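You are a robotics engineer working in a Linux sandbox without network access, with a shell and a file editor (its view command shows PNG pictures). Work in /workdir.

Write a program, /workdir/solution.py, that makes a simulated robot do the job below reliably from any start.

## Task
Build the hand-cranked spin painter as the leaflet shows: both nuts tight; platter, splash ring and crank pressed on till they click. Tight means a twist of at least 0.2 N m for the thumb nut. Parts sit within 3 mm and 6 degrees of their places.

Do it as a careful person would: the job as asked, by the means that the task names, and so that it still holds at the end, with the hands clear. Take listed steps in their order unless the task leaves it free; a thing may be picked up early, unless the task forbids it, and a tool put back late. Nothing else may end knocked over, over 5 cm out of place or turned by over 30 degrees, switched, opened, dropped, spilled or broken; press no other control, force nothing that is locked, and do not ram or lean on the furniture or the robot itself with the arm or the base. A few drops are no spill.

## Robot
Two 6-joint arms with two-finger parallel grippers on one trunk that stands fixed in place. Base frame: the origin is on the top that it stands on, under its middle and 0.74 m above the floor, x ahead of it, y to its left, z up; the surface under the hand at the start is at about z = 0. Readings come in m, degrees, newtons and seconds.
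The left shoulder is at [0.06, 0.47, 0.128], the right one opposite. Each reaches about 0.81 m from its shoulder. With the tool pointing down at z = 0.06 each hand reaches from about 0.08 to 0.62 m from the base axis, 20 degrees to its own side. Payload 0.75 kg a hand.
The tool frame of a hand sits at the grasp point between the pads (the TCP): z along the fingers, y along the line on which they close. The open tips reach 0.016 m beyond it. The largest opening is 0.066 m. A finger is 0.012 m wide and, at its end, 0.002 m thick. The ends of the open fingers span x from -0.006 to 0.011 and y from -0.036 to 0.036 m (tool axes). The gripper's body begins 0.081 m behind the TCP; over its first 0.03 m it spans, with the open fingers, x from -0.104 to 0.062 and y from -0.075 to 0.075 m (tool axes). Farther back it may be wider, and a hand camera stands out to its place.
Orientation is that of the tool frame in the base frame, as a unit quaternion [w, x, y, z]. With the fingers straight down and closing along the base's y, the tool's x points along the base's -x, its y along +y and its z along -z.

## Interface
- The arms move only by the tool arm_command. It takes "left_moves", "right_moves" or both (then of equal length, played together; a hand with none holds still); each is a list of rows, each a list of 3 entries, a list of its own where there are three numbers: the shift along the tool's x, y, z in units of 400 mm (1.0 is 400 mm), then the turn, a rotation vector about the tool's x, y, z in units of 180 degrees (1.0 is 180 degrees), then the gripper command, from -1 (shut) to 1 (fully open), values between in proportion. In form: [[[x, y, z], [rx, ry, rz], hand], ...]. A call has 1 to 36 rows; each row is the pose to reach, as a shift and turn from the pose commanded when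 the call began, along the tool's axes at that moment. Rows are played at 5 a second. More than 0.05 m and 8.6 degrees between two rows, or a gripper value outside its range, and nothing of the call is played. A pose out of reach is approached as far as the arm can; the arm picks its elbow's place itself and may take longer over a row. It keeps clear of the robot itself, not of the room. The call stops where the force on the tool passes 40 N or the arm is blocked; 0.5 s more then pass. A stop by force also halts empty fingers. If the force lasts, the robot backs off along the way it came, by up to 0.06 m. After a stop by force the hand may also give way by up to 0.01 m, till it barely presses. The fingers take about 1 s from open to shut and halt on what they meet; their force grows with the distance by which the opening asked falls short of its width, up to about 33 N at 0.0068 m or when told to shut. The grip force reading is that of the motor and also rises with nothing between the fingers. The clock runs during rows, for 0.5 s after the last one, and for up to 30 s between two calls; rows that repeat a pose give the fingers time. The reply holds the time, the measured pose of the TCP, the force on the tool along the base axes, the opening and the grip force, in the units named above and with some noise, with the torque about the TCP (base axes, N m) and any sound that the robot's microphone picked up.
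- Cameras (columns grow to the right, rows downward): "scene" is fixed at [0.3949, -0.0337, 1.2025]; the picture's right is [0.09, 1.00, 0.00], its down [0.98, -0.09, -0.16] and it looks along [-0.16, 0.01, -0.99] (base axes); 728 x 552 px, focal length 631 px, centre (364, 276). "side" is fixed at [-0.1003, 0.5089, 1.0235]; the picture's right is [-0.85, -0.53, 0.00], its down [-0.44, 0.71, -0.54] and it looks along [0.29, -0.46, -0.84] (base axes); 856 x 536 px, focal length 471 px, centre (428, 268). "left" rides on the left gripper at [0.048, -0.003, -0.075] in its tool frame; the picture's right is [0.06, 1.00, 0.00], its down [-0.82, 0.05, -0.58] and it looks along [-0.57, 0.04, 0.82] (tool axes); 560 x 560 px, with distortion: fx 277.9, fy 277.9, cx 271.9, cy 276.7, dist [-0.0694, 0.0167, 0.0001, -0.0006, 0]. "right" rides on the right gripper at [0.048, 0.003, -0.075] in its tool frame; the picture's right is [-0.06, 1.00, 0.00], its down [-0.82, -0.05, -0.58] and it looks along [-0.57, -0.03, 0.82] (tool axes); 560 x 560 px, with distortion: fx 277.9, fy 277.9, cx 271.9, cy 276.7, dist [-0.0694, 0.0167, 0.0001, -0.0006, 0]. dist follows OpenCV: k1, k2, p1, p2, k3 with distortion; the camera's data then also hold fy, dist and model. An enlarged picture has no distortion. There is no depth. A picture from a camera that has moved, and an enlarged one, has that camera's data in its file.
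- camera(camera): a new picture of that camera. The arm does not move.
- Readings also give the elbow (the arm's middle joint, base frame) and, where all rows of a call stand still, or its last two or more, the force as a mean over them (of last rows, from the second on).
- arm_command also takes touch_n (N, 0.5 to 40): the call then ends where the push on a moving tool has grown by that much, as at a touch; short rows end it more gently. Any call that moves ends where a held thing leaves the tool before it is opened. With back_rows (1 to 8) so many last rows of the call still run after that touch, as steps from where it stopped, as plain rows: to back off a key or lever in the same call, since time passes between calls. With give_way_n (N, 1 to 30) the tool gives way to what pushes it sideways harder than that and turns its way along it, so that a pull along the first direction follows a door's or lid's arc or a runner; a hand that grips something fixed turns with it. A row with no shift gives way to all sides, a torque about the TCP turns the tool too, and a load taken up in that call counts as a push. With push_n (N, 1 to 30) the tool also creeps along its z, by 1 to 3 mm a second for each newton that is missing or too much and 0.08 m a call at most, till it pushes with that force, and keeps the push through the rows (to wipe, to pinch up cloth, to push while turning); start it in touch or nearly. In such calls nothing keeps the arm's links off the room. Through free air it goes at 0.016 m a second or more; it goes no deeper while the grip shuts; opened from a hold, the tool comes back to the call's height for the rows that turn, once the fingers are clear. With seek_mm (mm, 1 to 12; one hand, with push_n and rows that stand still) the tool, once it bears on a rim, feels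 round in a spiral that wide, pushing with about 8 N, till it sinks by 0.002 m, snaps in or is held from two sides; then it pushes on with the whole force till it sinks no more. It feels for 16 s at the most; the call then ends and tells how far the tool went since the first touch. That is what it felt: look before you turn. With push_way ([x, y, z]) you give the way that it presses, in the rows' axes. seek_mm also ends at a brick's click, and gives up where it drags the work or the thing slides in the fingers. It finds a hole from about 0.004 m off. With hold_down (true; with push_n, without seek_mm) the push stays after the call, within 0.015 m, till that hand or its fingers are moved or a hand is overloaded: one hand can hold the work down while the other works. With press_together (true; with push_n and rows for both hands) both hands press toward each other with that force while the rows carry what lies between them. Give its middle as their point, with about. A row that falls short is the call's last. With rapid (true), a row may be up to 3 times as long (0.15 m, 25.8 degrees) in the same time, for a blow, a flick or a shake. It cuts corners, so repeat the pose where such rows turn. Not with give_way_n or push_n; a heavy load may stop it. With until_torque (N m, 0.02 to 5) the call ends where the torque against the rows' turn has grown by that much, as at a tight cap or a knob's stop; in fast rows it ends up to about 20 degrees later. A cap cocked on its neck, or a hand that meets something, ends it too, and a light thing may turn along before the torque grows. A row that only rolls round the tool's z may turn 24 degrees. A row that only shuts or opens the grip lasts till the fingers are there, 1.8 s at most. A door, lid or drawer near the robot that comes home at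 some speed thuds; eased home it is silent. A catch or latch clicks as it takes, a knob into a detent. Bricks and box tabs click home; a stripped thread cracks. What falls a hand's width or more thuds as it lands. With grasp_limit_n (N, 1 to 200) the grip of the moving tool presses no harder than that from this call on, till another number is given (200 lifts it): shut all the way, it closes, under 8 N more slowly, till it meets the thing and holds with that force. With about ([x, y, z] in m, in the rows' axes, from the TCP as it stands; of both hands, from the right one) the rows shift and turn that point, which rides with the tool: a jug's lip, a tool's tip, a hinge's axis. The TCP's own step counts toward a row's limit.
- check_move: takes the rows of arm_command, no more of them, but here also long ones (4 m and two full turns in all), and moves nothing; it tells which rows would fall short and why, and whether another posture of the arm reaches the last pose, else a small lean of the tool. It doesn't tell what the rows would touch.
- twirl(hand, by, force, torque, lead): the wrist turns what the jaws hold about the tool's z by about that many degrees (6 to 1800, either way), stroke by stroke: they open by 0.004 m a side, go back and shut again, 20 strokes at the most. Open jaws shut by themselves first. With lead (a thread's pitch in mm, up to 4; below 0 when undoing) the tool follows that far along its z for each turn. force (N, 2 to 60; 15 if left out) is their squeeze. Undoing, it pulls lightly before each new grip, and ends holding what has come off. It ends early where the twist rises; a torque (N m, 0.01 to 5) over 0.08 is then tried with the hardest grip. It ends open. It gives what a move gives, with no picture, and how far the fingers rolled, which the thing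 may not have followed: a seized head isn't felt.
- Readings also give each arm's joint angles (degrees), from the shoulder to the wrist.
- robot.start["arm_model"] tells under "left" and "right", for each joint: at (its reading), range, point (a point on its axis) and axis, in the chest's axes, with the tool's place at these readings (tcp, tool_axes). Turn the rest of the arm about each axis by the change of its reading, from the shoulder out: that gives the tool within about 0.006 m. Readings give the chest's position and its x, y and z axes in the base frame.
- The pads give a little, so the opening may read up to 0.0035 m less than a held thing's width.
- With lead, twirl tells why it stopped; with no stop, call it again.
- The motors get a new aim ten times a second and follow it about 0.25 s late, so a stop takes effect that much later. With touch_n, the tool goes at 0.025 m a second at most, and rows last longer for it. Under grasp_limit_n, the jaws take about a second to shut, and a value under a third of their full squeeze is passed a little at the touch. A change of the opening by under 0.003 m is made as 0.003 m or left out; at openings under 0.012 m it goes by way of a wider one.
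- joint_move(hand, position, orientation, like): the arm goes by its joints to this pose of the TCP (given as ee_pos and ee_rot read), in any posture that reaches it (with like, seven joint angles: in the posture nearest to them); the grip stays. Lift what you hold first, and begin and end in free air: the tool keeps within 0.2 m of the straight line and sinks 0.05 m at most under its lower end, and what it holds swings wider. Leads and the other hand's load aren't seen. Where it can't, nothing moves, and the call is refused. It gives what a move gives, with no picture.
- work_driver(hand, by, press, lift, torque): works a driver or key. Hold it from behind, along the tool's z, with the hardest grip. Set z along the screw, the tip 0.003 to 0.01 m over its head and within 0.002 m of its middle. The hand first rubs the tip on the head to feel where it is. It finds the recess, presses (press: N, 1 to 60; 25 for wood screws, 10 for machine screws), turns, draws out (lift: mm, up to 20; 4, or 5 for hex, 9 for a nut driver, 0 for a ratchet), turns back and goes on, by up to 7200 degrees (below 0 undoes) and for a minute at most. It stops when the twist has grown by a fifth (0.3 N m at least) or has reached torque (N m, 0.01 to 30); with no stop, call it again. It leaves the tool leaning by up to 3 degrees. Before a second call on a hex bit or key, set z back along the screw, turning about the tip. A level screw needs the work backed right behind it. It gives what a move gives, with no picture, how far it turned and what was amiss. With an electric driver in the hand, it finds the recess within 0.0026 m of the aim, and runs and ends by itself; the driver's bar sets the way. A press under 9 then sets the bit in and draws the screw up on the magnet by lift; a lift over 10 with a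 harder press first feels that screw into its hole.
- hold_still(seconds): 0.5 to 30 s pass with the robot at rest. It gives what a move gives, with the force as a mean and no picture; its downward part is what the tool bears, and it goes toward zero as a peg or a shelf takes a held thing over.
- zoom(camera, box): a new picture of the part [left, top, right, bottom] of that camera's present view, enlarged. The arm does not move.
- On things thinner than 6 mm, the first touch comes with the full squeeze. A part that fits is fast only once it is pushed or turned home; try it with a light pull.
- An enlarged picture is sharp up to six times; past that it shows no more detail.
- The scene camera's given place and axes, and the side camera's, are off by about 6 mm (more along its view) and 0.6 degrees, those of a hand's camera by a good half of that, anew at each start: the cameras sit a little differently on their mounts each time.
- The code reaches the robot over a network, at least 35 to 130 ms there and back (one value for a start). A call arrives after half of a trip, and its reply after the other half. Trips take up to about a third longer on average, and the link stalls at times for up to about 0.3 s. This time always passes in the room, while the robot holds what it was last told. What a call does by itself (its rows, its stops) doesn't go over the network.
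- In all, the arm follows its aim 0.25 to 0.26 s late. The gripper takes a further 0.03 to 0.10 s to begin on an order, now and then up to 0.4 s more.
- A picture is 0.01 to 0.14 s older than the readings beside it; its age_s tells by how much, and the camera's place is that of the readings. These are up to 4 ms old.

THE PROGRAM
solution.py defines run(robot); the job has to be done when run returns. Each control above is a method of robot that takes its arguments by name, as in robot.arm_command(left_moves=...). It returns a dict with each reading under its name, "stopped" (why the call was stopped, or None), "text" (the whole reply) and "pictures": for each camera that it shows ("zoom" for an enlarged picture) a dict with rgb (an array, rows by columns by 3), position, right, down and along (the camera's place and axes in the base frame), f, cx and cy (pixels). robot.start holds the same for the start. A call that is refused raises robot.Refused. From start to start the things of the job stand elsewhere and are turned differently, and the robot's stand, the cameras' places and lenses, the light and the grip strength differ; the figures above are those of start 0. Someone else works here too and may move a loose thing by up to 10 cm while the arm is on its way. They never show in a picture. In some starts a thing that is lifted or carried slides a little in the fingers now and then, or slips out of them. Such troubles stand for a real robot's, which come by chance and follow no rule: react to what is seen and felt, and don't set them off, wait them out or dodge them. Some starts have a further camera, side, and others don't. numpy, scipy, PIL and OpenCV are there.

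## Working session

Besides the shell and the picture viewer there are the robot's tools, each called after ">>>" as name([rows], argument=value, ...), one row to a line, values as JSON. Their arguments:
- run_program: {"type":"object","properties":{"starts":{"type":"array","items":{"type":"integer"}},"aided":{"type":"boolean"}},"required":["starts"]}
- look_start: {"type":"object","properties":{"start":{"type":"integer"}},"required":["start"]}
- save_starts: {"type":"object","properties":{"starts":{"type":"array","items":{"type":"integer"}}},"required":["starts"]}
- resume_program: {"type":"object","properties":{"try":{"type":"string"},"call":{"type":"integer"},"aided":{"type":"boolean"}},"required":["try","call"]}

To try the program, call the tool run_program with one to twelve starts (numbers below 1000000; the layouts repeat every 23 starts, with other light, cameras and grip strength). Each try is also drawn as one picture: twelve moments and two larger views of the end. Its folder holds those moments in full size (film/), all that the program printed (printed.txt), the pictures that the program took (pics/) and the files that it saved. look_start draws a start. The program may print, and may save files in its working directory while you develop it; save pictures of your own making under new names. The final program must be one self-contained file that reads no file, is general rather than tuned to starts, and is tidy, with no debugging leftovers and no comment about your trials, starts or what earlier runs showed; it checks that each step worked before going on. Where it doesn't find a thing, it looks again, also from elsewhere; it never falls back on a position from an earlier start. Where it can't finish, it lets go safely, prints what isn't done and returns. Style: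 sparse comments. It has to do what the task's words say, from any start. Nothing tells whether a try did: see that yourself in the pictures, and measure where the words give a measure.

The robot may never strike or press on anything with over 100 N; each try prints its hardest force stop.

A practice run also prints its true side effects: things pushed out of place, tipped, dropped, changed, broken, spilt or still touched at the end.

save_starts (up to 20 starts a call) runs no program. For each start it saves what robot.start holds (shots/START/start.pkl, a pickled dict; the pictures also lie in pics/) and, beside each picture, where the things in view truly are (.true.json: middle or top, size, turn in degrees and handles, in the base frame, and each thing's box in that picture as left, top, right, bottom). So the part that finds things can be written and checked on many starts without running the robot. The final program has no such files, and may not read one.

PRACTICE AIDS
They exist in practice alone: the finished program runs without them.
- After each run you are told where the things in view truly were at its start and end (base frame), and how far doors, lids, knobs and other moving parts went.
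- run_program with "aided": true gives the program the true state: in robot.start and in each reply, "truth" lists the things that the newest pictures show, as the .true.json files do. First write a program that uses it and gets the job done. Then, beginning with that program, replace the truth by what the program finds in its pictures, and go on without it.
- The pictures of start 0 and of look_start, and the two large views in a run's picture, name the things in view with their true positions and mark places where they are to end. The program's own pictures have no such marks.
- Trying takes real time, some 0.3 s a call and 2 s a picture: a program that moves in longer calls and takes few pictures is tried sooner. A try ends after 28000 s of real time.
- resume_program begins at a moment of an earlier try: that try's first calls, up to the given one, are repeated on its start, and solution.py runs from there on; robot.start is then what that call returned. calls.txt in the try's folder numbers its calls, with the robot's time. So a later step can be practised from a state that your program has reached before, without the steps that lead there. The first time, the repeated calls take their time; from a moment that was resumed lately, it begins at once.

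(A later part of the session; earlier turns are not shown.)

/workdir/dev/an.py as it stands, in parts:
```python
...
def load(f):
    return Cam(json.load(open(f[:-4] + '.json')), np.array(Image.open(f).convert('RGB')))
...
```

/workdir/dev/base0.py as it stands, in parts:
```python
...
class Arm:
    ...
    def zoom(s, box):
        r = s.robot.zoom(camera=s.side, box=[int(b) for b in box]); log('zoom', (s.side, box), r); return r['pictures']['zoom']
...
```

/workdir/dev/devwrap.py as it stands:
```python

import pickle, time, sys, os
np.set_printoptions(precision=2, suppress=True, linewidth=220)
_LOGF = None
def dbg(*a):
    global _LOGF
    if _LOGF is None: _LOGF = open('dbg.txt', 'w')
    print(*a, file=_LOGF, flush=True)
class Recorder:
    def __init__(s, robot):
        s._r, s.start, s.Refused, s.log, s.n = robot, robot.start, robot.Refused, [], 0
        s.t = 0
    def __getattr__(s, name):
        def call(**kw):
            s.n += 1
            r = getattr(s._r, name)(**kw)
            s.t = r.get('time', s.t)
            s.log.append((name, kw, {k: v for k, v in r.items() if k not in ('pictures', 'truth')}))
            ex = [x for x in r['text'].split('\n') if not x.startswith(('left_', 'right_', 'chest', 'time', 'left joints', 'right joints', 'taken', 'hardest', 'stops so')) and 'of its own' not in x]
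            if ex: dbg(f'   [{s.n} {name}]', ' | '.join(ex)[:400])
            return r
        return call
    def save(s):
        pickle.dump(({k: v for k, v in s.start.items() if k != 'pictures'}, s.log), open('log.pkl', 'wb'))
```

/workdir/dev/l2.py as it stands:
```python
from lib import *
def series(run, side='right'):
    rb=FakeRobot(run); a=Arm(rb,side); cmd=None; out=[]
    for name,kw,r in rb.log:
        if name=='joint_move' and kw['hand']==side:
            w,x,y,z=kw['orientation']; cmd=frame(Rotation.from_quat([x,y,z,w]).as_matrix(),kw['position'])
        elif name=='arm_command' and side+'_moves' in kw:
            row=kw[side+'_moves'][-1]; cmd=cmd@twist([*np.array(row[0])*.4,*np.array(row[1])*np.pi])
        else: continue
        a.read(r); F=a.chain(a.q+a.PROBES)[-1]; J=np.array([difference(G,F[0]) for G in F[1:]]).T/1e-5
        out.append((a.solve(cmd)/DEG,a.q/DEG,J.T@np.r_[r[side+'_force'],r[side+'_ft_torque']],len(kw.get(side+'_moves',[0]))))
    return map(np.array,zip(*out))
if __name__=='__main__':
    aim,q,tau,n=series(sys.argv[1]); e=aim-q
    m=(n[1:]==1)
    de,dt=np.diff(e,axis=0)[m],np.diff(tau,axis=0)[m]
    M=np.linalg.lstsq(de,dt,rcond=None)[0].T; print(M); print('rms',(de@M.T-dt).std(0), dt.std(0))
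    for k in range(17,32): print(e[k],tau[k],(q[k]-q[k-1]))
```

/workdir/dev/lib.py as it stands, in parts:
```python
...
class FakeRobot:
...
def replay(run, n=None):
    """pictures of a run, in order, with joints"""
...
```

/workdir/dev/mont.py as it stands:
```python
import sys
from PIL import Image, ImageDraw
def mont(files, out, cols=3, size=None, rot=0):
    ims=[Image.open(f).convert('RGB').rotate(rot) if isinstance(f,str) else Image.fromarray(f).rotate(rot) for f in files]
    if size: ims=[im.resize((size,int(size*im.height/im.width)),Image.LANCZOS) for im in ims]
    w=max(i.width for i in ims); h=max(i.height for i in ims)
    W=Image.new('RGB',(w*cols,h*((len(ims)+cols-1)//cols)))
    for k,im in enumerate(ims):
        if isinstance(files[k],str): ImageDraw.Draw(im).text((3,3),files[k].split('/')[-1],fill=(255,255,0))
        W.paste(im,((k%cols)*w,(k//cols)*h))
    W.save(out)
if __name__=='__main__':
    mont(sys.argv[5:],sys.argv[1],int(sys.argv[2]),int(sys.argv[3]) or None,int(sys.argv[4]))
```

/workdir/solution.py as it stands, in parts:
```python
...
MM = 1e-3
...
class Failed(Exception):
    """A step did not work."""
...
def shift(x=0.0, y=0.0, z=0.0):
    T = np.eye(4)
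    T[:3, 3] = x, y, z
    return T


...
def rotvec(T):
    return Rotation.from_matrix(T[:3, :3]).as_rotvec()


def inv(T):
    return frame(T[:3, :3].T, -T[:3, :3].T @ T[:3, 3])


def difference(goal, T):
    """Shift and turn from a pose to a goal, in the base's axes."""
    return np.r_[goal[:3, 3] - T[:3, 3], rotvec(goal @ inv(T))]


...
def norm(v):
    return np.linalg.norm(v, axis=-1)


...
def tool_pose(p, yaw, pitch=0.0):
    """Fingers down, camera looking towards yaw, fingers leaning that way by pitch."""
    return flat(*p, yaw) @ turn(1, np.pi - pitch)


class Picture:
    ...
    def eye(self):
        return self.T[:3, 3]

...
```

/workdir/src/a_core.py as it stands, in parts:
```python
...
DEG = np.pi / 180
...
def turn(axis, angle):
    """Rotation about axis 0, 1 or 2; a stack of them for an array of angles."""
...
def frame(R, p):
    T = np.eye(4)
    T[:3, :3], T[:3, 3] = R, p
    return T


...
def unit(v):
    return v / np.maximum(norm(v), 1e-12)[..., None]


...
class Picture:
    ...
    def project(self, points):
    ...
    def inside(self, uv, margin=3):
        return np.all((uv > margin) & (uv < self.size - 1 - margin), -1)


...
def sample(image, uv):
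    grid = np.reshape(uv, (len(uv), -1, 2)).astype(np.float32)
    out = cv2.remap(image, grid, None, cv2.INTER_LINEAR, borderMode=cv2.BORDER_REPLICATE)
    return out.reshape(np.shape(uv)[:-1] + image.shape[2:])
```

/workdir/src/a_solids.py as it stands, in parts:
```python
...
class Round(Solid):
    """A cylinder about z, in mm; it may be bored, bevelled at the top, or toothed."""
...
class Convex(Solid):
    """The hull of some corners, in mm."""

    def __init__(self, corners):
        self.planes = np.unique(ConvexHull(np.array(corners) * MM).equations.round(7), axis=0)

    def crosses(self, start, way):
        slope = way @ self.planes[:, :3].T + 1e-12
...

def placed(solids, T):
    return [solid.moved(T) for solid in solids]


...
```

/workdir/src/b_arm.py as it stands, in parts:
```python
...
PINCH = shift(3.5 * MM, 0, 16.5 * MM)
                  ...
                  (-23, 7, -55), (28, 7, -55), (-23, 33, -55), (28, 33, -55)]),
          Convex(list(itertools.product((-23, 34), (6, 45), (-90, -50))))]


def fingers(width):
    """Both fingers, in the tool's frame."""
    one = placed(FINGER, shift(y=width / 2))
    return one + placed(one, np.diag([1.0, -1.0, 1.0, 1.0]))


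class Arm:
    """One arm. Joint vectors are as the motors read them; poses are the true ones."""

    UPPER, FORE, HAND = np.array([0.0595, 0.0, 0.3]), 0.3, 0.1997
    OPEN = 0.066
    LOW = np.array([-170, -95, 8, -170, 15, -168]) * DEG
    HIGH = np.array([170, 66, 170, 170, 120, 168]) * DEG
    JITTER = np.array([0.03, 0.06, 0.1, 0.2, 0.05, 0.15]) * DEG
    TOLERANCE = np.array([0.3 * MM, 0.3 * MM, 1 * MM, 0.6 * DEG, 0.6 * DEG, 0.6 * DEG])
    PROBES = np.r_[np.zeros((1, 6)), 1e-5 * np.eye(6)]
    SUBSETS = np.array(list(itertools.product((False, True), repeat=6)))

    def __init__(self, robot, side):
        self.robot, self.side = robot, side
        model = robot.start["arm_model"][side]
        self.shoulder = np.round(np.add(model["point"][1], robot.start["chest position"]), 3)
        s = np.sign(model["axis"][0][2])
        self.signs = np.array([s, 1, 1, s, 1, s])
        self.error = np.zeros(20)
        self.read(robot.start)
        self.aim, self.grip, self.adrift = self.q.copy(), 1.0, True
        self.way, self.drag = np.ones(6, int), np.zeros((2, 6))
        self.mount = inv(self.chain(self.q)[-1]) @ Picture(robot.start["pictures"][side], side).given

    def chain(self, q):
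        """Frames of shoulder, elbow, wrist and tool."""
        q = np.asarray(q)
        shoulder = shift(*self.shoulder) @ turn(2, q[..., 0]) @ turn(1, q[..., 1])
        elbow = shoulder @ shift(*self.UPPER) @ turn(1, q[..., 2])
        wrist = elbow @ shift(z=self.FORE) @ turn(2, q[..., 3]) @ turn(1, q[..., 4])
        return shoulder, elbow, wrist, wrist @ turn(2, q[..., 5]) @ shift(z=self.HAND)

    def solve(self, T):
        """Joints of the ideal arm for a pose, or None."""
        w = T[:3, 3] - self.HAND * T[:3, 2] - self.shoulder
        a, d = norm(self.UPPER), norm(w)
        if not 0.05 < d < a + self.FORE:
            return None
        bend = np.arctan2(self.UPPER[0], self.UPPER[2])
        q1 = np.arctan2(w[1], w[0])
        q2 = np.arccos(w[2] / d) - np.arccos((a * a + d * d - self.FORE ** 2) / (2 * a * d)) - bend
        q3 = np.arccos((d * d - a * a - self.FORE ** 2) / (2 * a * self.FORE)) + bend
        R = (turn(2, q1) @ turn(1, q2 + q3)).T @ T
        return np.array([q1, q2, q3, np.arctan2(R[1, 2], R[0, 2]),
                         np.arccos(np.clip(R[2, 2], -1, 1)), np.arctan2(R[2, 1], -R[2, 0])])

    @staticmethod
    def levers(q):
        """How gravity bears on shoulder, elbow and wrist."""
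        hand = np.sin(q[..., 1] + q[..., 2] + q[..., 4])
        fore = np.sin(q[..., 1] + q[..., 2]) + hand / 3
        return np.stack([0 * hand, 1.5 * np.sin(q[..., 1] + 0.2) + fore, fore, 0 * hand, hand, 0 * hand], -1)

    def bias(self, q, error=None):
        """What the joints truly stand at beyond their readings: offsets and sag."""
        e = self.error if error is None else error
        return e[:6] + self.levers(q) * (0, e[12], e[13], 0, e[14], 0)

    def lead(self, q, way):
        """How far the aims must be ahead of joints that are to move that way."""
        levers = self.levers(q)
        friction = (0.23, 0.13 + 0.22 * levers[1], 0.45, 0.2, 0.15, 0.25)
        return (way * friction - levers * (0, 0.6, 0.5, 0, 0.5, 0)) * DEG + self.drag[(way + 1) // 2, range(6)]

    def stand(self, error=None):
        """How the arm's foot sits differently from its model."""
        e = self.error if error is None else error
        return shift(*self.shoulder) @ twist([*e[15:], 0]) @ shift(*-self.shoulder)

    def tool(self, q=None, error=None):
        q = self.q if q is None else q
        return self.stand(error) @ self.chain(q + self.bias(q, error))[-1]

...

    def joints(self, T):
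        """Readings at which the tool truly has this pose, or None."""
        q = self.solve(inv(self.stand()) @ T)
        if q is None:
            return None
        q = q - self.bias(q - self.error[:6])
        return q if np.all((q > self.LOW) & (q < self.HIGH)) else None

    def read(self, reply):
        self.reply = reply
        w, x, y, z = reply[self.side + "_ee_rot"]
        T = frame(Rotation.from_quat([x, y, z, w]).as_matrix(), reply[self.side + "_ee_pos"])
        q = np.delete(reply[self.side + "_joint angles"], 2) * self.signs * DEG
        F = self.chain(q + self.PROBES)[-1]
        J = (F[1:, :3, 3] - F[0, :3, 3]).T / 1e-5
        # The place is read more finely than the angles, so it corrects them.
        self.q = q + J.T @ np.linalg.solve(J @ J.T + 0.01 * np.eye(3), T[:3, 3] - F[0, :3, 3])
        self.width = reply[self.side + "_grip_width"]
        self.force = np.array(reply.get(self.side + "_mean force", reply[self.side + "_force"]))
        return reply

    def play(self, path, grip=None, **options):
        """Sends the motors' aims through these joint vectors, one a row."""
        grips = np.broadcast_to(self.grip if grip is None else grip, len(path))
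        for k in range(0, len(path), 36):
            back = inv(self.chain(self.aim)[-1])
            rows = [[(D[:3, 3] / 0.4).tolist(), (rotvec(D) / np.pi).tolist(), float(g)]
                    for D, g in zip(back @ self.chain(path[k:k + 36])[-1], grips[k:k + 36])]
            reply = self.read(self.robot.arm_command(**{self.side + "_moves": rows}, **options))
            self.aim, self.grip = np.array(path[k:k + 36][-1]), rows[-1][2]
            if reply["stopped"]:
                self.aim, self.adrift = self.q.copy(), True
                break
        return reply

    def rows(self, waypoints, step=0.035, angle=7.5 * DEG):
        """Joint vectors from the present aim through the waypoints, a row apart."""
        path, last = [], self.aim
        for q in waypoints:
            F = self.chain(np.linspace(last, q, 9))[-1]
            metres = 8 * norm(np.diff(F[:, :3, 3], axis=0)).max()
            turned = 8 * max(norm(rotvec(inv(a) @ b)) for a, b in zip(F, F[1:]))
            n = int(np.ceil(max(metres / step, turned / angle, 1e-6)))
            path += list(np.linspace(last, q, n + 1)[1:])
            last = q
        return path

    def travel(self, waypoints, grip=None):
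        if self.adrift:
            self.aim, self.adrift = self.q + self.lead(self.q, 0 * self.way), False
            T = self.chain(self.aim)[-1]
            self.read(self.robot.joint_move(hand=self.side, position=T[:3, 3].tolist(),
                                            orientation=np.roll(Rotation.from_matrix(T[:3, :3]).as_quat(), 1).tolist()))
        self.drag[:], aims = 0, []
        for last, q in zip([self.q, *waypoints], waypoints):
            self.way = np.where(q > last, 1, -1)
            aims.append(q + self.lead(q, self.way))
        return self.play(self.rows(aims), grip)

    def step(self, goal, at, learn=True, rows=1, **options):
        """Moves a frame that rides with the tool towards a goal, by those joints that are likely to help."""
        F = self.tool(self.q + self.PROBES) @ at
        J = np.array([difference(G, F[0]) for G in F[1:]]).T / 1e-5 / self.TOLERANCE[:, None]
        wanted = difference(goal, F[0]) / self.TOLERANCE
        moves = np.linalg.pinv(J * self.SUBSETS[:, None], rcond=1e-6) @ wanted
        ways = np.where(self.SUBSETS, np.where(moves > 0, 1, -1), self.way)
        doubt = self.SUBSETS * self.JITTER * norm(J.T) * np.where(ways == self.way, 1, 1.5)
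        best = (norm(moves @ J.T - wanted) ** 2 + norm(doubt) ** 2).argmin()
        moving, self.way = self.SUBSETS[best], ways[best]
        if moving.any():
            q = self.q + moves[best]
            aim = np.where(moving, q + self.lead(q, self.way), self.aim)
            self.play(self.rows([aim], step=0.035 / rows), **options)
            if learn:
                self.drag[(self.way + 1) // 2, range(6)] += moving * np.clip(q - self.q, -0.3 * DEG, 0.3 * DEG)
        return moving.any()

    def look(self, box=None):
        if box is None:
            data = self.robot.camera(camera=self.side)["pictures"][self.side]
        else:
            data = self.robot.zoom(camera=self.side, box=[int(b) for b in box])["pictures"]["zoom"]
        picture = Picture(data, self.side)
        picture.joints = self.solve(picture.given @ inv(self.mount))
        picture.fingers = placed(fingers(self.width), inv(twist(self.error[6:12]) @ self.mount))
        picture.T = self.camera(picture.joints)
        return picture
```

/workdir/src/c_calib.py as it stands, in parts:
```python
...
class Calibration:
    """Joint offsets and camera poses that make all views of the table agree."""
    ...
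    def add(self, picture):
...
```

```bash
cd /workdir; cat > dev/l3.py <<'E'
from l2 import *
a=Arm(FakeRobot('../runs/014_start1'),'right')
def ortho(M):
    U,_,V=np.linalg.svd(M); return U@V
def gs(M,i,j):
    R=np.zeros((3,3)); R[:,i]=unit(M[:,i]); R[:,j]=unit(M[:,j]-R[:,i]*(R[:,i]@M[:,j])); k=3-i-j; R[:,k]=np.cross(R[:,(k+1)%3],R[:,(k+2)%3]); return R
RM=Rotation.from_matrix
C={'none':lambda R:R,'svd':lambda R:ortho(R.round(2)),'sp':lambda R:RM(R.round(2)).as_matrix(),'gs01':lambda R:gs(R.round(2),0,1),'gs20':lambda R:gs(R.round(2),2,0),'gs21':lambda R:gs(R.round(2),2,1),
 'rv':lambda R:Rotation.from_rotvec(RM(R).as_rotvec().round(2)).as_matrix(),'q':lambda R:Rotation.from_quat((RM(R).as_quat()*200).round()).as_matrix(),'q3':lambda R:Rotation.from_quat((RM(R).as_quat()).round(3)).as_matrix(),
 'eu':lambda R:Rotation.from_euler('xyz',RM(R).as_euler('xyz').round(2)).as_matrix()}
for run in ('../runs/014_start1','../runs/012_start1'):
  aim,q,tau,n=series(run)
  for name,f in C.items():
    t=[]
    for x in aim:
        T=a.chain(x*DEG)[-1]; t.append(a.solve(frame(f(T[:3,:3]),T[:3,3]))/DEG)
    t=np.array(t); res=[]
    for j in range(6):
        best=9
        for band in np.arange(0.02,0.7,0.03):
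            y=[t[3,j]]
            for v in t[4:,j]: y.append(np.clip(y[-1],v-band,v+band))
            best=min(best,np.std(np.diff(y)-np.diff(q[3:,j])))
        res.append(best)
    print(name,np.round(res,3)*100)
E
cd dev; python3 l3.py
```

```text
none [ 3.1  5.9  3.3  5.4 16.6  5.2]
svd [ 3.1  8.8  3.3  5.4 17.5  7.9]
sp [ 3.1  8.8  3.3  5.4 17.5  7.9]
gs01 [ 3.1  9.5  3.3  5.4 19.2  7.9]
gs20 [ 3.1 10.9  3.4  5.4 18.3  7.9]
gs21 [ 3.1 10.9  3.4  5.4 18.3  7.9]
rv [ 3.7  7.3  3.3  5.2 18.7  5.9]
q [ 3.1  8.   3.3  5.2 21.1  7. ]
q3 [ 3.1  6.   3.3  5.4 17.3  5.5]
eu [ 3.1  9.4  3.3  5.4 19.1  9. ]
none [ 2.7  6.5 11.1  7.5 16.   3.8]
svd [ 2.8  7.6 12.8  7.4 15.3  3.8]
sp [ 2.8  7.6 12.8  7.4 15.3  3.8]
gs01 [ 2.8  8.4 17.   7.5 15.1  3.8]
gs20 [ 2.9 10.7 13.8  7.5 18.   3.8]
gs21 [ 2.9 10.7 13.8  7.5 18.   3.8]
rv [ 3.2  8.5 13.5  7.5 16.   3.8]
q [ 3.   6.2 16.5  7.5 19.7  3.8]
q3 [ 2.7  6.4 10.8  7.3 16.9  3.8]
eu [ 2.7  8.2 16.9  7.5 15.1  3.2]
```

```bash
cd /workdir; python3 - <<'E'
s=open('src/b_arm.py').read()
a=s.index("    JITTER ="); b=s.index("    def __init__")
s=s[:a]+'''    PROBES = np.r_[np.zeros((1, 6)), 1e-5 * np.eye(6)]
    CUBE = np.array(list(itertools.product(np.linspace(-1, 1, 9), repeat=3)))

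'''+s[b:]
s=s.replace("        self.way, self.drag = np.ones(6, int), np.zeros((2, 6))\n","        self.slack = np.zeros(6)\n")
a=s.index("    def lead("); b=s.index("    def stand(")
s=s[:a]+'''    def friction(self, q):
        """How far an aim must lead its joint before that moves."""
        return np.array([0.2, 0.12 + 0.2 * self.levers(q)[1], 0.4, 0.15, 0.15, 0.2]) * DEG

    def lead(self, q, way):
        return q + np.sign(way) * self.friction(q) - self.levers(q) * (0, 0.6, 0.5, 0, 0.5, 0) * DEG

'''+s[b:]
a=s.index("    def play("); b=s.index("    def rows(")
s=s[:a]+'''    def play(self, path, grip=None, **options):
        """Sends the motors' aims through these joint vectors, one a row."""
        self.grip = self.grip if grip is None else grip
        aim, q = self.aim, self.q
        for k in range(0, len(path), 36):
            rows = [[(D[:3, 3] / 0.4).tolist(), (rotvec(D) / np.pi).tolist(), float(self.grip)]
                    for D in inv(self.chain(self.aim)[-1]) @ self.chain(path[k:k + 36])[-1]]
            reply = self.read(self.robot.arm_command(**{self.side + "_moves": rows}, **options))
            self.aim = np.array(path[k:k + 36][-1])
            if reply["stopped"]:
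                self.aim, self.adrift = self.q.copy(), True
                break
        band, moved = self.friction(self.q), self.q - q
        self.slack = np.where(abs(moved) > 0.15 * DEG, np.sign(moved) * band,
                              np.clip(self.slack + self.aim - aim - moved, -band, band))
        return reply

'''+s[b:]
a=s.index("    def travel("); b=s.index("    def look(")
s=s[:a]+'''    def travel(self, waypoints, grip=None):
        if self.adrift:
            self.aim, self.adrift = self.lead(self.q, 0), False
            T = self.chain(self.aim)[-1]
            self.read(self.robot.joint_move(hand=self.side, position=T[:3, 3].tolist(),
                                            orientation=np.roll(Rotation.from_matrix(T[:3, :3]).as_quat(), 1).tolist()))
        return self.play(self.rows([self.lead(q, q - last) for last, q in zip([self.q, *waypoints], waypoints)]), grip)

    def rates(self, at):
        """How a frame on the tool moves with the joints, and the joints with a pure shift of the aim."""
        true, ideal = (np.array([difference(T, F[0]) for T in F[1:]]).T / 1e-5
                       for F in (self.tool(self.q + self.PROBES) @ at, self.chain(self.q + self.PROBES)[-1]))
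        return true, np.linalg.inv(ideal)[:, :3]

    def shifted(self, shifts):
        """Aims that keep the present one's orientation, which the robot follows only in coarse steps."""
        path = [self.solve(shift(*d) @ self.chain(self.aim)[-1]) for d in shifts]
        if any(q is None for q in path):
            raise Failed("a pose is out of reach")
        return path

    def glide(self, goal, at):
        """Brings a frame that rides with the tool to a point, allowing for the slack of each joint."""
        J, per_shift = self.rates(at)
        best = wanted = goal - (self.tool() @ at)[:3, 3]
        band = self.friction(self.q)
        for span in (6 * MM, 1.5 * MM, 0.4 * MM):
            shifts = best + span * self.CUBE
            pull = self.slack + shifts @ per_shift.T
            misses = (pull - pull.clip(-band, band)) @ J[:3].T - wanted
            best = shifts[(norm(misses * (1, 1, 0.4)) ** 2 + 0.002 * norm(shifts - wanted) ** 2).argmin()]
        self.play(self.shifted(np.linspace(0, best, 2 + int(norm(best) / 0.012))[1:]))

'''+s[b:]
open('src/b_arm.py','w').write(s)
E
cat > dev/e9.py <<'E'
def run(robot):
    robot = Recorder(robot)
    arm = Arm(robot, 'right'); L = Arm(robot, 'left'); L.travel([L.joints(tool_pose((0.36, 0.45, 0.24), 0))])
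    rng = np.random.default_rng(1); out = []
    for k in range(10):
        r_, a_ = rng.uniform(0.38, 0.57), rng.uniform(50, 70) * DEG
        T = tool_pose((0.06 + r_ * np.cos(a_), -0.47 + r_ * np.sin(a_), 0.11), rng.uniform(0, 110) * DEG, rng.choice([0, 0, 15]) * DEG)
        q = arm.joints(shift(z=0.04) @ T)
        if q is None: continue
        arm.travel([q, arm.joints(shift(z=0.02) @ T)]); dbg('goal', q / DEG)
        for h in (15, 12, 8, 8, 8, 5, 3, 2, 2, 2, 2, 0, -2, -4):
            G = shift(z=h * MM) @ T @ PINCH; q0 = arm.q.copy(); a0 = arm.aim.copy()
            arm.glide(G[:3, 3], PINCH); d = difference(G, arm.tool() @ PINCH)
            dbg('  %3d' % h, d[:3] / MM, d[3:] / DEG, 'aim', (arm.aim - a0) / DEG, 'dq', (arm.q - q0) / DEG)
            out.append((k, h, norm(d[:2]) / MM, d[2] / MM, norm(d[3:]) / DEG))
    o = np.array(out).reshape(-1, 14, 5); [dbg(o[:, :, i]) for i in (2, 3)]; dbg(o[:, -3, 4])
    robot.save()
E
cat src/*.py dev/devwrap.py dev/e9.py > solution.py
```

```text
(no output)
```

>>> run_program(starts=[1])

```text
start 1: the program ran to its end; ended at 145 s after 153 calls; force stops 0; side effects: none; picture: runs/015_start1/film.png
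truly, at the start (base frame, m): spinner base middle [0.304, 0.041, 0.038], turned -91.0 degrees; axle collar middle [0.163, -0.239, 0.004], turned 23.0 degrees; axle collar middle [0.256, -0.245, 0.004], turned -104.0 degrees; axle collar middle [0.105, -0.321, 0.004], turned 96.0 degrees; large gear middle [0.373, -0.226, 0.026], turned -90.0 degrees; medium gear middle [0.446, -0.415, 0.013], turned 97.0 degrees; small gear middle [0.221, -0.163, 0.03], turned 21.0 degrees; bridge plate middle [0.411, 0.012, 0.02], turned -89.0 degrees; long spacer middle [0.126, -0.062, 0.018], turned 134.0 degrees; washer middle [0.492, 0.01, 0.014], turned -86.0 degrees; long spacer middle [0.28, -0.475, 0.018], turned 134.0 degrees; washer middle [0.496, -0.041, 0.014], turned -86.0 degrees; splash tub middle [0.272, 0.311, 0.028], turned -90.0 degrees; small blank canvas middle [0.142, 0.104, 0.009], turned 60.0 degrees; thumb nut middle [0.48, 0.084, 0.007], turned -100.0 degrees; thumb nut middle [0.162, 0.036, 0.007], turned -52.0 degrees
truly, at the end (base frame, m): spinner base middle [0.304, 0.041, 0.038], turned -91.0 degrees; axle collar middle [0.163, -0.239, 0.004], turned 23.0 degrees; axle collar middle [0.256, -0.245, 0.004], turned -104.0 degrees; axle collar middle [0.105, -0.321, 0.004], turned 96.0 degrees; large gear middle [0.373, -0.226, 0.026], turned -90.0 degrees; medium gear middle [0.446, -0.415, 0.013], turned 97.0 degrees; small gear middle [0.221, -0.163, 0.03], turned 21.0 degrees; bridge plate middle [0.411, 0.012, 0.02], turned -89.0 degrees; long spacer middle [0.126, -0.062, 0.018], turned 134.0 degrees; washer middle [0.492, 0.01, 0.014], turned -86.0 degrees; long spacer middle [0.28, -0.475, 0.018], turned 134.0 degrees; washer middle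 [0.496, -0.041, 0.014], turned -86.0 degrees; splash tub middle [0.272, 0.311, 0.028], turned -90.0 degrees; small blank canvas middle [0.142, 0.104, 0.009], turned 60.0 degrees; thumb nut middle [0.48, 0.084, 0.007], turned -100.0 degrees; thumb nut middle [0.162, 0.036, 0.007], turned -52.0 degrees
```

```bash
cd /workdir; head -15 runs/015_start1/dbg.txt; tail -21 runs/015_start1/dbg.txt
```

```text
goal [ 74.3   18.67  80.98 -13.35  72.82  61.56]
   15 [-0.52  1.15  1.91] [ 0.56 -0.03  0.16] aim [ 0.1  -0.08  0.43 -0.05 -0.32  0.19] dq [ 0.03  0.    0.68 -0.13 -0.41  0.3 ]
   12 [-0.42  0.78  0.5 ] [ 0.35 -0.03  0.24] aim [ 0.07  0.33  0.25 -0.06 -0.54  0.22] dq [ 0.    0.01  0.31  0.   -0.5   0.2 ]
    8 [-0.65  0.15 -0.3 ] [-0.09  0.09  0.25] aim [ 0.07  0.41  0.72 -0.12 -1.09  0.37] dq [-0.01 -0.01  0.69 -0.1  -1.1   0.3 ]
    8 [-0.66 -0.08 -0.1 ] [-0.17  0.08  0.33] aim [ 0.09  0.01  0.06 -0.02 -0.05  0.11] dq [ 0.    0.01  0.02  0.   -0.09  0.1 ]
    8 [ 0.87 -0.2   0.09] [-0.01  0.06  0.17] aim [ 0.08  0.06 -0.39  0.02  0.34 -0.01] dq [ 0.19  0.04 -0.03 -0.01  0.16  0.  ]
    5 [ 0.62 -0.72 -1.01] [-0.29  0.18 -0.02] aim [-0.54  0.08  0.95 -0.03 -1.12 -0.28] dq [-0.   -0.02  0.45 -0.1  -0.75  0.  ]
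    3 [1.14 0.24 1.67] [-0.27  0.09 -0.2 ] aim [-0.13  0.08  0.59 -0.05 -0.68  0.04] dq [-0.02  0.05  0.84  0.02 -0.87  0.  ]
    2 [-0.24  1.06  1.09] [ 0.29 -0.    0.12] aim [-0.09  0.42 -1.53  0.13  1.05 -0.38] dq [-0.15  0.37 -0.54 -0.01  0.76  0.  ]
    2 [-0.46 -0.32  1.01] [-0.01  0.06  0.04] aim [ 0.39 -0.14  0.79 -0.13 -0.55  0.57] dq [ 0.01  0.04 -0.05 -0.   -0.31  0.  ]
    2 [-0.03  0.91  1.3 ] [ 0.35 -0.02  0.11] aim [ 0.05  0.03 -0.45  0.04  0.42 -0.06] dq [ 0.02  0.03 -0.02  0.01  0.37  0.  ]
    2 [-0.5  -0.45  0.29] [ 0.5  -0.11  0.3 ] aim [ 0.06  0.41 -0.99  0.05  0.58 -0.09] dq [-0.02  0.35 -0.77  0.1   0.6   0.  ]
    0 [-0.4  -1.   -0.72] [ 0.31 -0.09  0.19] aim [ 0.05 -0.52  1.14 -0.07 -0.59  0.22] dq [ 0.01  0.01  0.2   0.   -0.41  0.  ]
   -2 [-0.2   0.08 -0.51] [ 0.41 -0.14  0.14] aim [ 0.02 -0.1   0.54 -0.05 -0.43  0.13] dq [-0.02 -0.02  0.46 -0.   -0.34  0.  ]
   -4 [0.22 0.58 1.09] [ 0.3  -0.16 -0.06] aim [-0.24  0.15  0.53 -0.04 -0.71 -0.06] dq [-0.   -0.01  0.73 -0.01 -0.85  0.  ]
[[1.26 0.89 0.67 0.66 0.89 0.95 1.17 1.09 0.56 0.91 0.67 1.08 0.21 0.63]
 [0.61 1.25 1.31 0.5  0.57 1.04 0.56 0.49 0.3  0.67 0.73 0.8  0.37 1.68]
 [2.62 1.22 0.78 0.88 0.77 0.58 0.96 0.25 0.4  0.3  0.29 0.21 0.36 0.12]
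 [3.77 2.13 0.5  0.36 0.26 1.01 0.45 0.38 0.35 0.27 0.18 0.38 0.65 0.54]
 [2.71 1.94 0.45 0.4  0.5  1.71 0.9  1.07 0.8  0.8  0.92 0.82 0.7  0.63]
 [1.22 1.46 1.4  1.15 0.11 0.1  0.64 0.52 0.47 0.18 0.51 0.5  1.54 0.43]
 [0.38 0.41 0.41 1.07 0.68 1.49 0.97 0.75 0.71 0.33 0.41 0.61 0.8  0.6 ]
 [0.52 2.61 0.11 0.44 0.35 1.31 0.33 0.11 0.94 0.72 0.89 0.25 0.94 0.73]
 [1.53 0.72 0.96 0.37 0.12 0.36 0.45 0.1  0.22 0.5  1.39 0.74 0.19 0.79]
 [2.62 1.64 0.79 0.44 0.95 0.54 0.52 0.26 0.3  0.43 0.09 1.   0.13 0.61]]
[[ 1.91  0.5  -0.3  -0.1   0.09 -1.01  1.67  1.09  1.01  1.3   0.29 -0.72 -0.51  1.09]
 [ 5.8   1.49 -0.99 -0.5  -0.6   0.3   0.21 -0.6   0.3   0.59  0.49 -0.2   1.2   1.78]
 [ 4.72  1.69 -0.62 -0.21 -0.11  0.19  1.    0.1   0.1   0.29  0.29 -1.19 -0.1  -0.19]
 [ 6.71  7.41  0.52 -0.09 -0.2  -1.7   0.79 -0.2  -0.1  -0.01  0.49 -1.41  1.19  1.31]
 [ 3.93  8.76 -0.12 -0.24 -0.13 -1.71  0.78  0.5   0.7   0.79  0.8  -0.7  -0.31  0.09]
 [ 5.1   1.88 -0.9  -0.51  0.88  0.77  0.66  0.46  0.57  0.77 -0.53  0.06 -1.23  0.16]
 [ 4.39  1.69 -0.02  1.42 -0.21  0.41  0.31  1.01  0.8  -0.37 -0.58 -2.78 -1.08  0.11]
 [ 0.71  3.02 -0.81  1.2   0.31 -2.    0.41  0.6   1.31  0.4  -0.9  -0.1  -0.82  0.98]
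 [ 3.6   1.09 -0.21  0.18  0.22 -0.41  0.98  0.28  0.48  0.98  1.24 -0.43 -0.06 -0.81]
 [ 4.19  0.78  0.05 -0.98 -0.46  1.03  0.54 -0.34 -0.33 -0.04 -0.05  0.95 -0.41 -0.42]]
[0.38 0.21 0.47 0.27 0.36 0.85 0.71 0.58 0.66 0.92]
```

```bash
cd /workdir; python3 - <<'E'
s=open('src/b_arm.py').read()
a=s.index("    def solve("); b=s.index("    @staticmethod\n    def levers")
s=s[:a]+'''    def solve(self, T):
        """Joints of the ideal arm for poses; not a number where there are none."""
        w = T[..., :3, 3] - self.HAND * T[..., :3, 2] - self.shoulder
        a, d = norm(self.UPPER), norm(w)
        d = np.where((d > 0.05) & (d < a + self.FORE), d, np.nan)
        bend = np.arctan2(self.UPPER[0], self.UPPER[2])
        q1 = np.arctan2(w[..., 1], w[..., 0])
        q2 = np.arccos(w[..., 2] / d) - np.arccos((a * a + d * d - self.FORE ** 2) / (2 * a * d)) - bend
        q3 = np.arccos((d * d - a * a - self.FORE ** 2) / (2 * a * self.FORE)) + bend
        R = turn(1, -q2 - q3) @ turn(2, -q1) @ T
        return np.stack([q1, q2, q3, np.arctan2(R[..., 1, 2], R[..., 0, 2]),
                         np.arccos(R[..., 2, 2].clip(-1, 1)), np.arctan2(R[..., 2, 1], -R[..., 2, 0])], -1)

'''+s[b:]
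a=s.index("    def joints("); b=s.index("    def read(")
s=s[:a]+'''    def joints(self, T):
        """Readings at which the tool truly has these poses; not a number where it cannot."""
        q = self.solve(inv(self.stand()) @ T)
        q = q - self.bias(q - self.error[:6])
        return np.where(np.all((q > self.LOW) & (q < self.HIGH), -1, keepdims=True), q, np.nan)

'''+s[b:]
a=s.index("    def shifted("); b=s.index("    def glide(")
s=s[:a]+'''    def shifted(self, shifts):
        """Aims that keep the present one's orientation, which the robot follows only in coarse steps."""
        return self.solve(np.array([shift(*d) for d in shifts]) @ self.chain(self.aim)[-1])

'''+s[b:]
s=s.replace('''        self.grip = self.grip if grip is None else grip
        aim, q''','''        if not reachable(path):
            raise Failed("a pose is out of reach")
        self.grip = self.grip if grip is None else grip
        aim, q''')
s=s.replace('''    def travel(self, waypoints, grip=None):
''','''    def travel(self, waypoints, grip=None):
        if not reachable(waypoints):
            raise Failed("a pose is out of reach")
''')
s=s.replace('''class Arm:''','''def reachable(q):
    return np.isfinite(q).all()


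class Arm:''')
s=s.replace('''          Convex(list(itertools.product((-23, 34), (6, 45), (-90, -50))))]
''','''          box((-23, 6, -90), (34, 45, -50))]
HAND = [box((-36, -76, -150), (36, 76, -80)), box((-115, -30, -170), (64, 30, -80)),
        box((30, -22, -90), (64, 22, -70)), Round(45, -240, -140)]
UPPER_ARM, FOREARM = box((-35, -50, -40), (95, 50, 345)), Round(38, 0, 300)
''')
a=s.index("    def look(")
s=s[:a]+'''    def move_by(self, *ways, **options):
        """Shifts the aim, through these offsets from where it is, whatever the tool meets."""
        J, per_shift = self.rates(PINCH)
        corners = np.linalg.solve(J[:3] @ per_shift, np.array([(0, 0, 0), *ways]).T).T
        shifts = [d for a, b in zip(corners, corners[1:]) for d in np.linspace(a, b, 2 + int(norm(b - a) / 0.006))[1:]]
        return self.play(self.shifted(shifts), **options)

    def opening(self, width):
        return float(np.clip(2 * width / self.OPEN - 1, -1, 1))

    def fouls_body(self, q):
        D = inv(self.chain(self.aim)[-1]) @ self.chain(q)[-1]
        row = [(D[:3, 3] / 0.4).tolist(), (rotvec(D) / np.pi).tolist(), self.grip]
        return "short" in self.robot.check_move(**{self.side + "_moves": [row]})["text"]

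    def solids(self):
        shoulder, elbow, _, tool = self.stand() @ np.array(self.chain(self.q + self.bias(self.q)))
        return [UPPER_ARM.moved(shoulder), FOREARM.moved(elbow), *placed(HAND + fingers(self.width), tool)]

'''+s[a:]
open('src/b_arm.py','w').write(s)
s=open('src/a_solids.py').read()
s=s.replace('''    def __init__(self, corners):
        self.planes = np.unique(ConvexHull(np.array(corners) * MM).equations.round(7), axis=0)
''','''    def __init__(self, corners):
        self.hull = np.array(corners) * MM
        self.planes = np.unique(ConvexHull(self.hull).equations.round(7), axis=0)
''')
s=s.replace('''def placed(solids, T):''','''def box(low, high):
    return Convex(list(itertools.product(*zip(low, high))))


def placed(solids, T):''')
open('src/a_solids.py','w').write(s)
E
python3 - <<'E'
import json,glob
from PIL import Image
for f in sorted(glob.glob('/workdir/runs/008_start0/pics/*zoom.png'))[:6]: print(f,Image.open(f).size,json.load(open(f[:-4]+'.json'))['f'])
E
cd dev; python3 -c "
from mont import mont
mont([f'../shots/{s}/pics/000_scene.png' for s in range(12)],'../v/m1.png',3,600)"
```

```text
/workdir/runs/008_start0/pics/006_zoom.png (728, 552) 1893.5
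/workdir/runs/008_start0/pics/007_zoom.png (728, 552) 1890.9
/workdir/runs/008_start0/pics/008_zoom.png (728, 552) 1890.9
/workdir/runs/008_start0/pics/009_zoom.png (728, 552) 1893.5
/workdir/runs/008_start0/pics/055_zoom.png (560, 560) 1344.1
/workdir/runs/008_start0/pics/057_zoom.png (560, 560) 1647.5
```

View /workdir/v/m1.png

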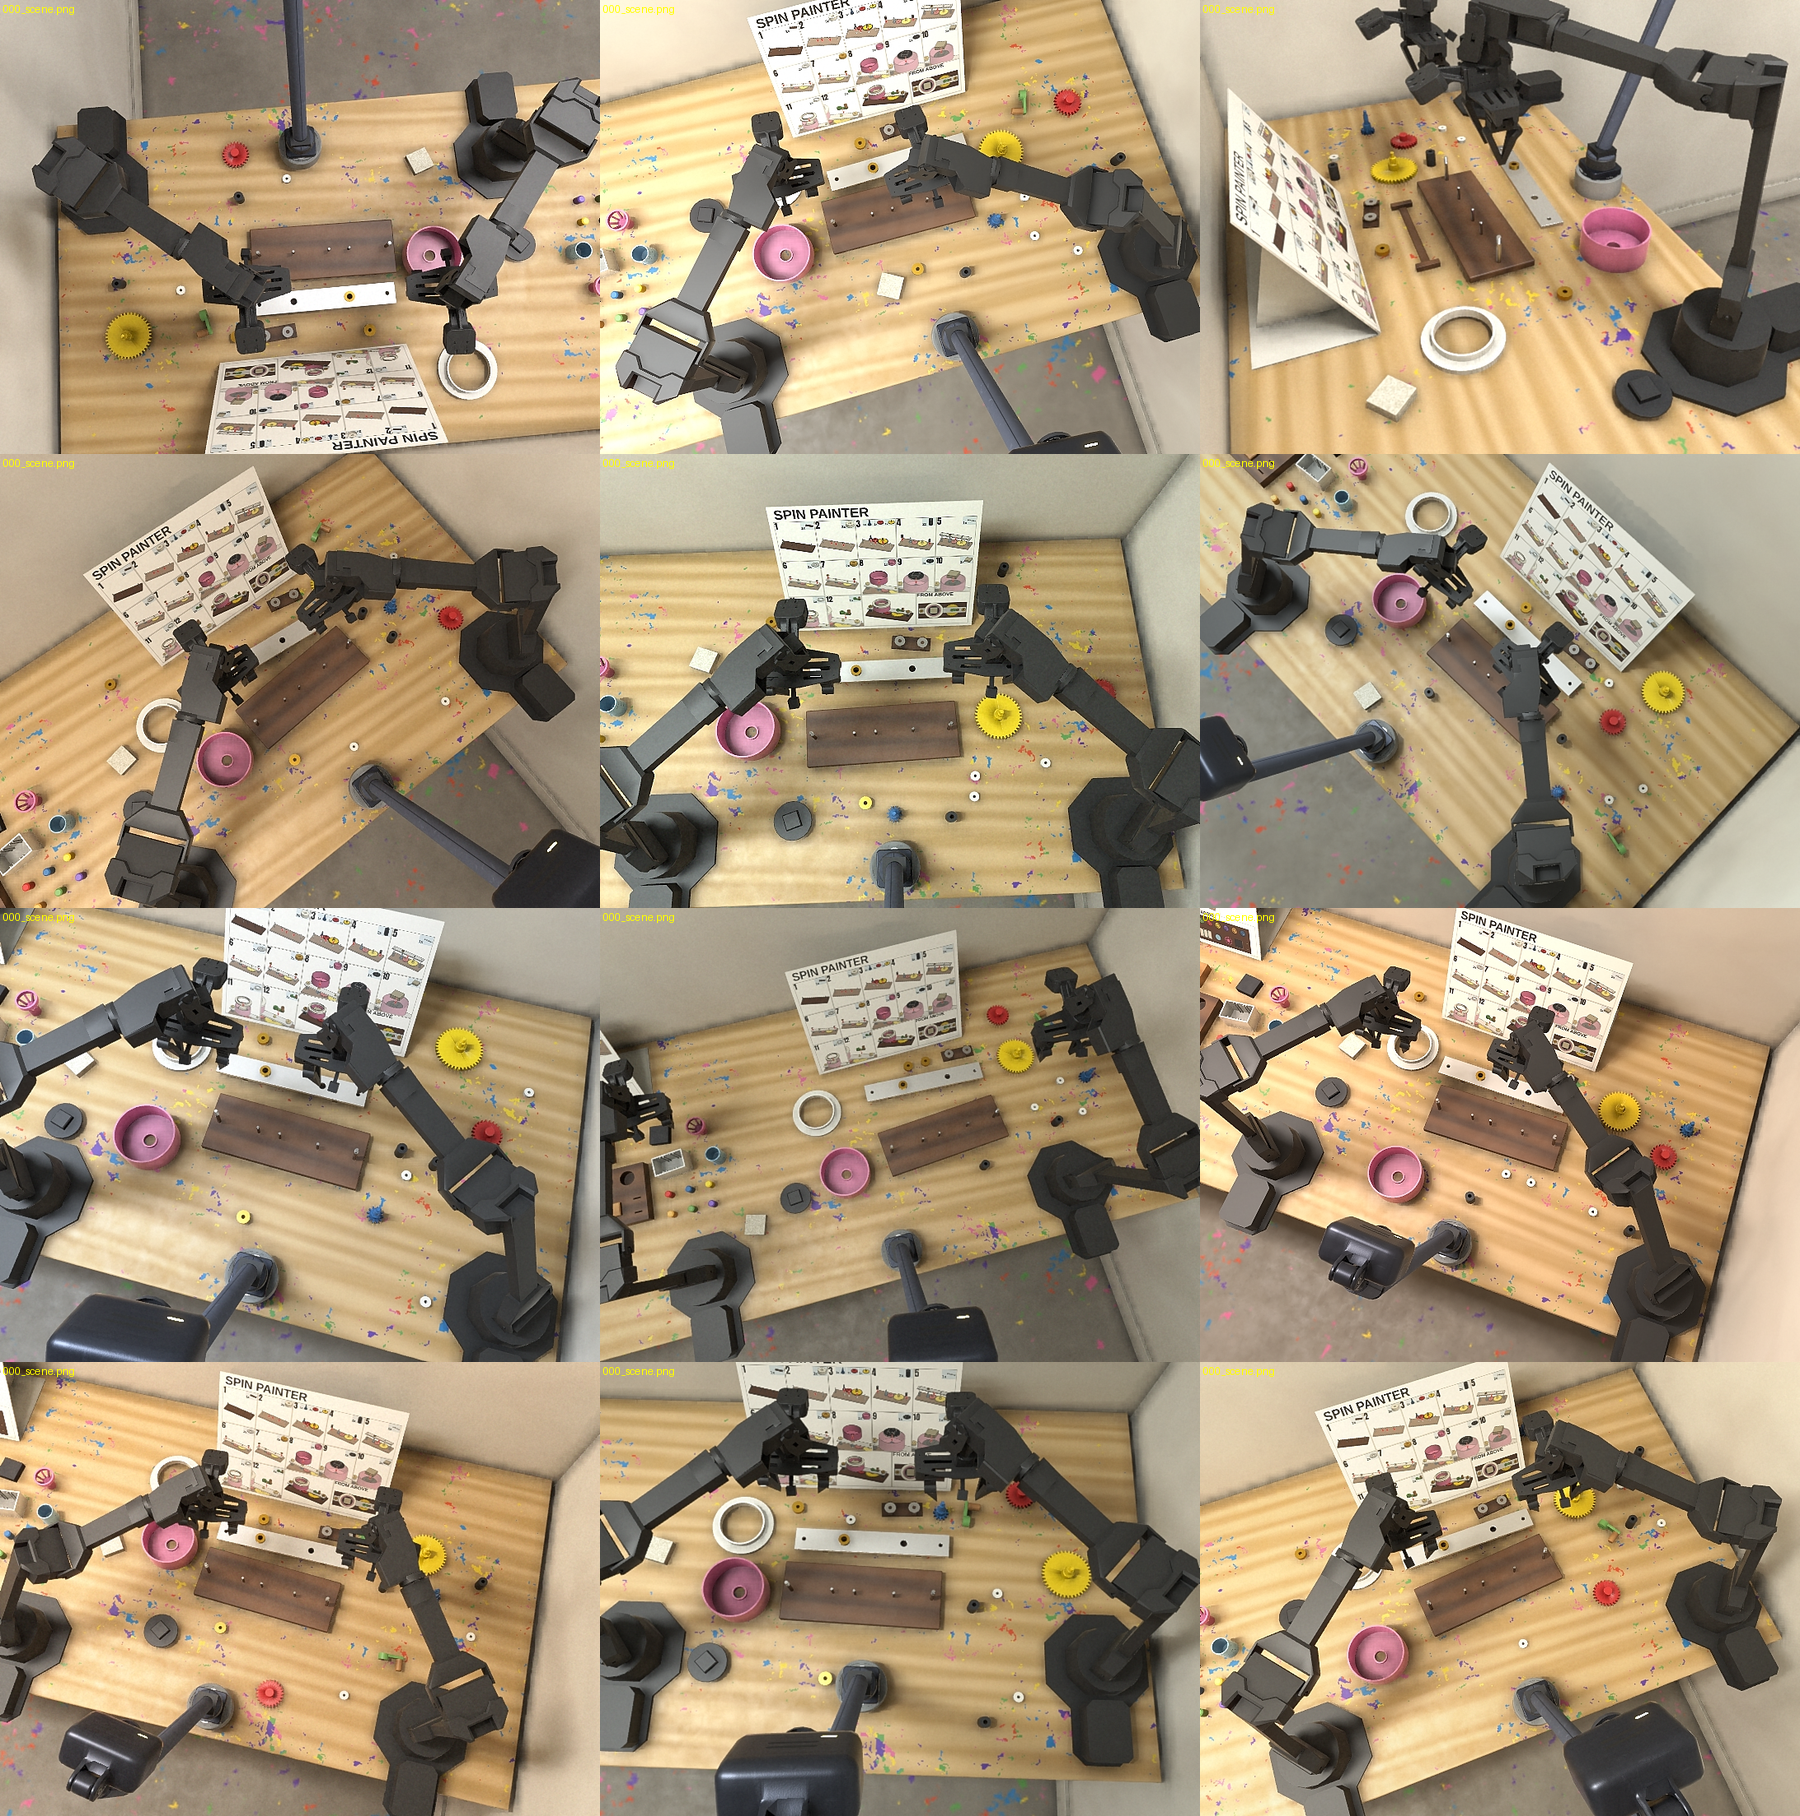

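```bash
cd /workdir/dev; cat > r1.py <<'E'
from lib import *
rb,arms,pics=replay('../runs/006_start2'); cal=Calibration(arms,['scene','side'])
for p in pics: cal.add(p)
cal.solve()
g=np.stack(np.meshgrid(np.arange(0.36,0.48,0.00033),np.arange(-0.16,0.18,0.00033),[0.012],indexing='ij'),-1)[:,:,0]
sc=sorted(pics,key=lambda p:-p.inside(p.project(g[::20,::20])).mean()*p.f/norm(p.eye-g[180,500]))
ims=[]
for p in sc[:3]:
    im=sample(p.rgb,p.project(g)); im[::30,::30]=(0,255,255); ims.append(im); print(p.source,p.eye)
Image.fromarray(np.vstack(ims)).save('../v/a.png')
E
python3 r1.py
```

```text
scene [0.57 0.88 0.69]
right [ 0.29 -0.06  0.2 ]
right [0.13 0.01 0.2 ]
```

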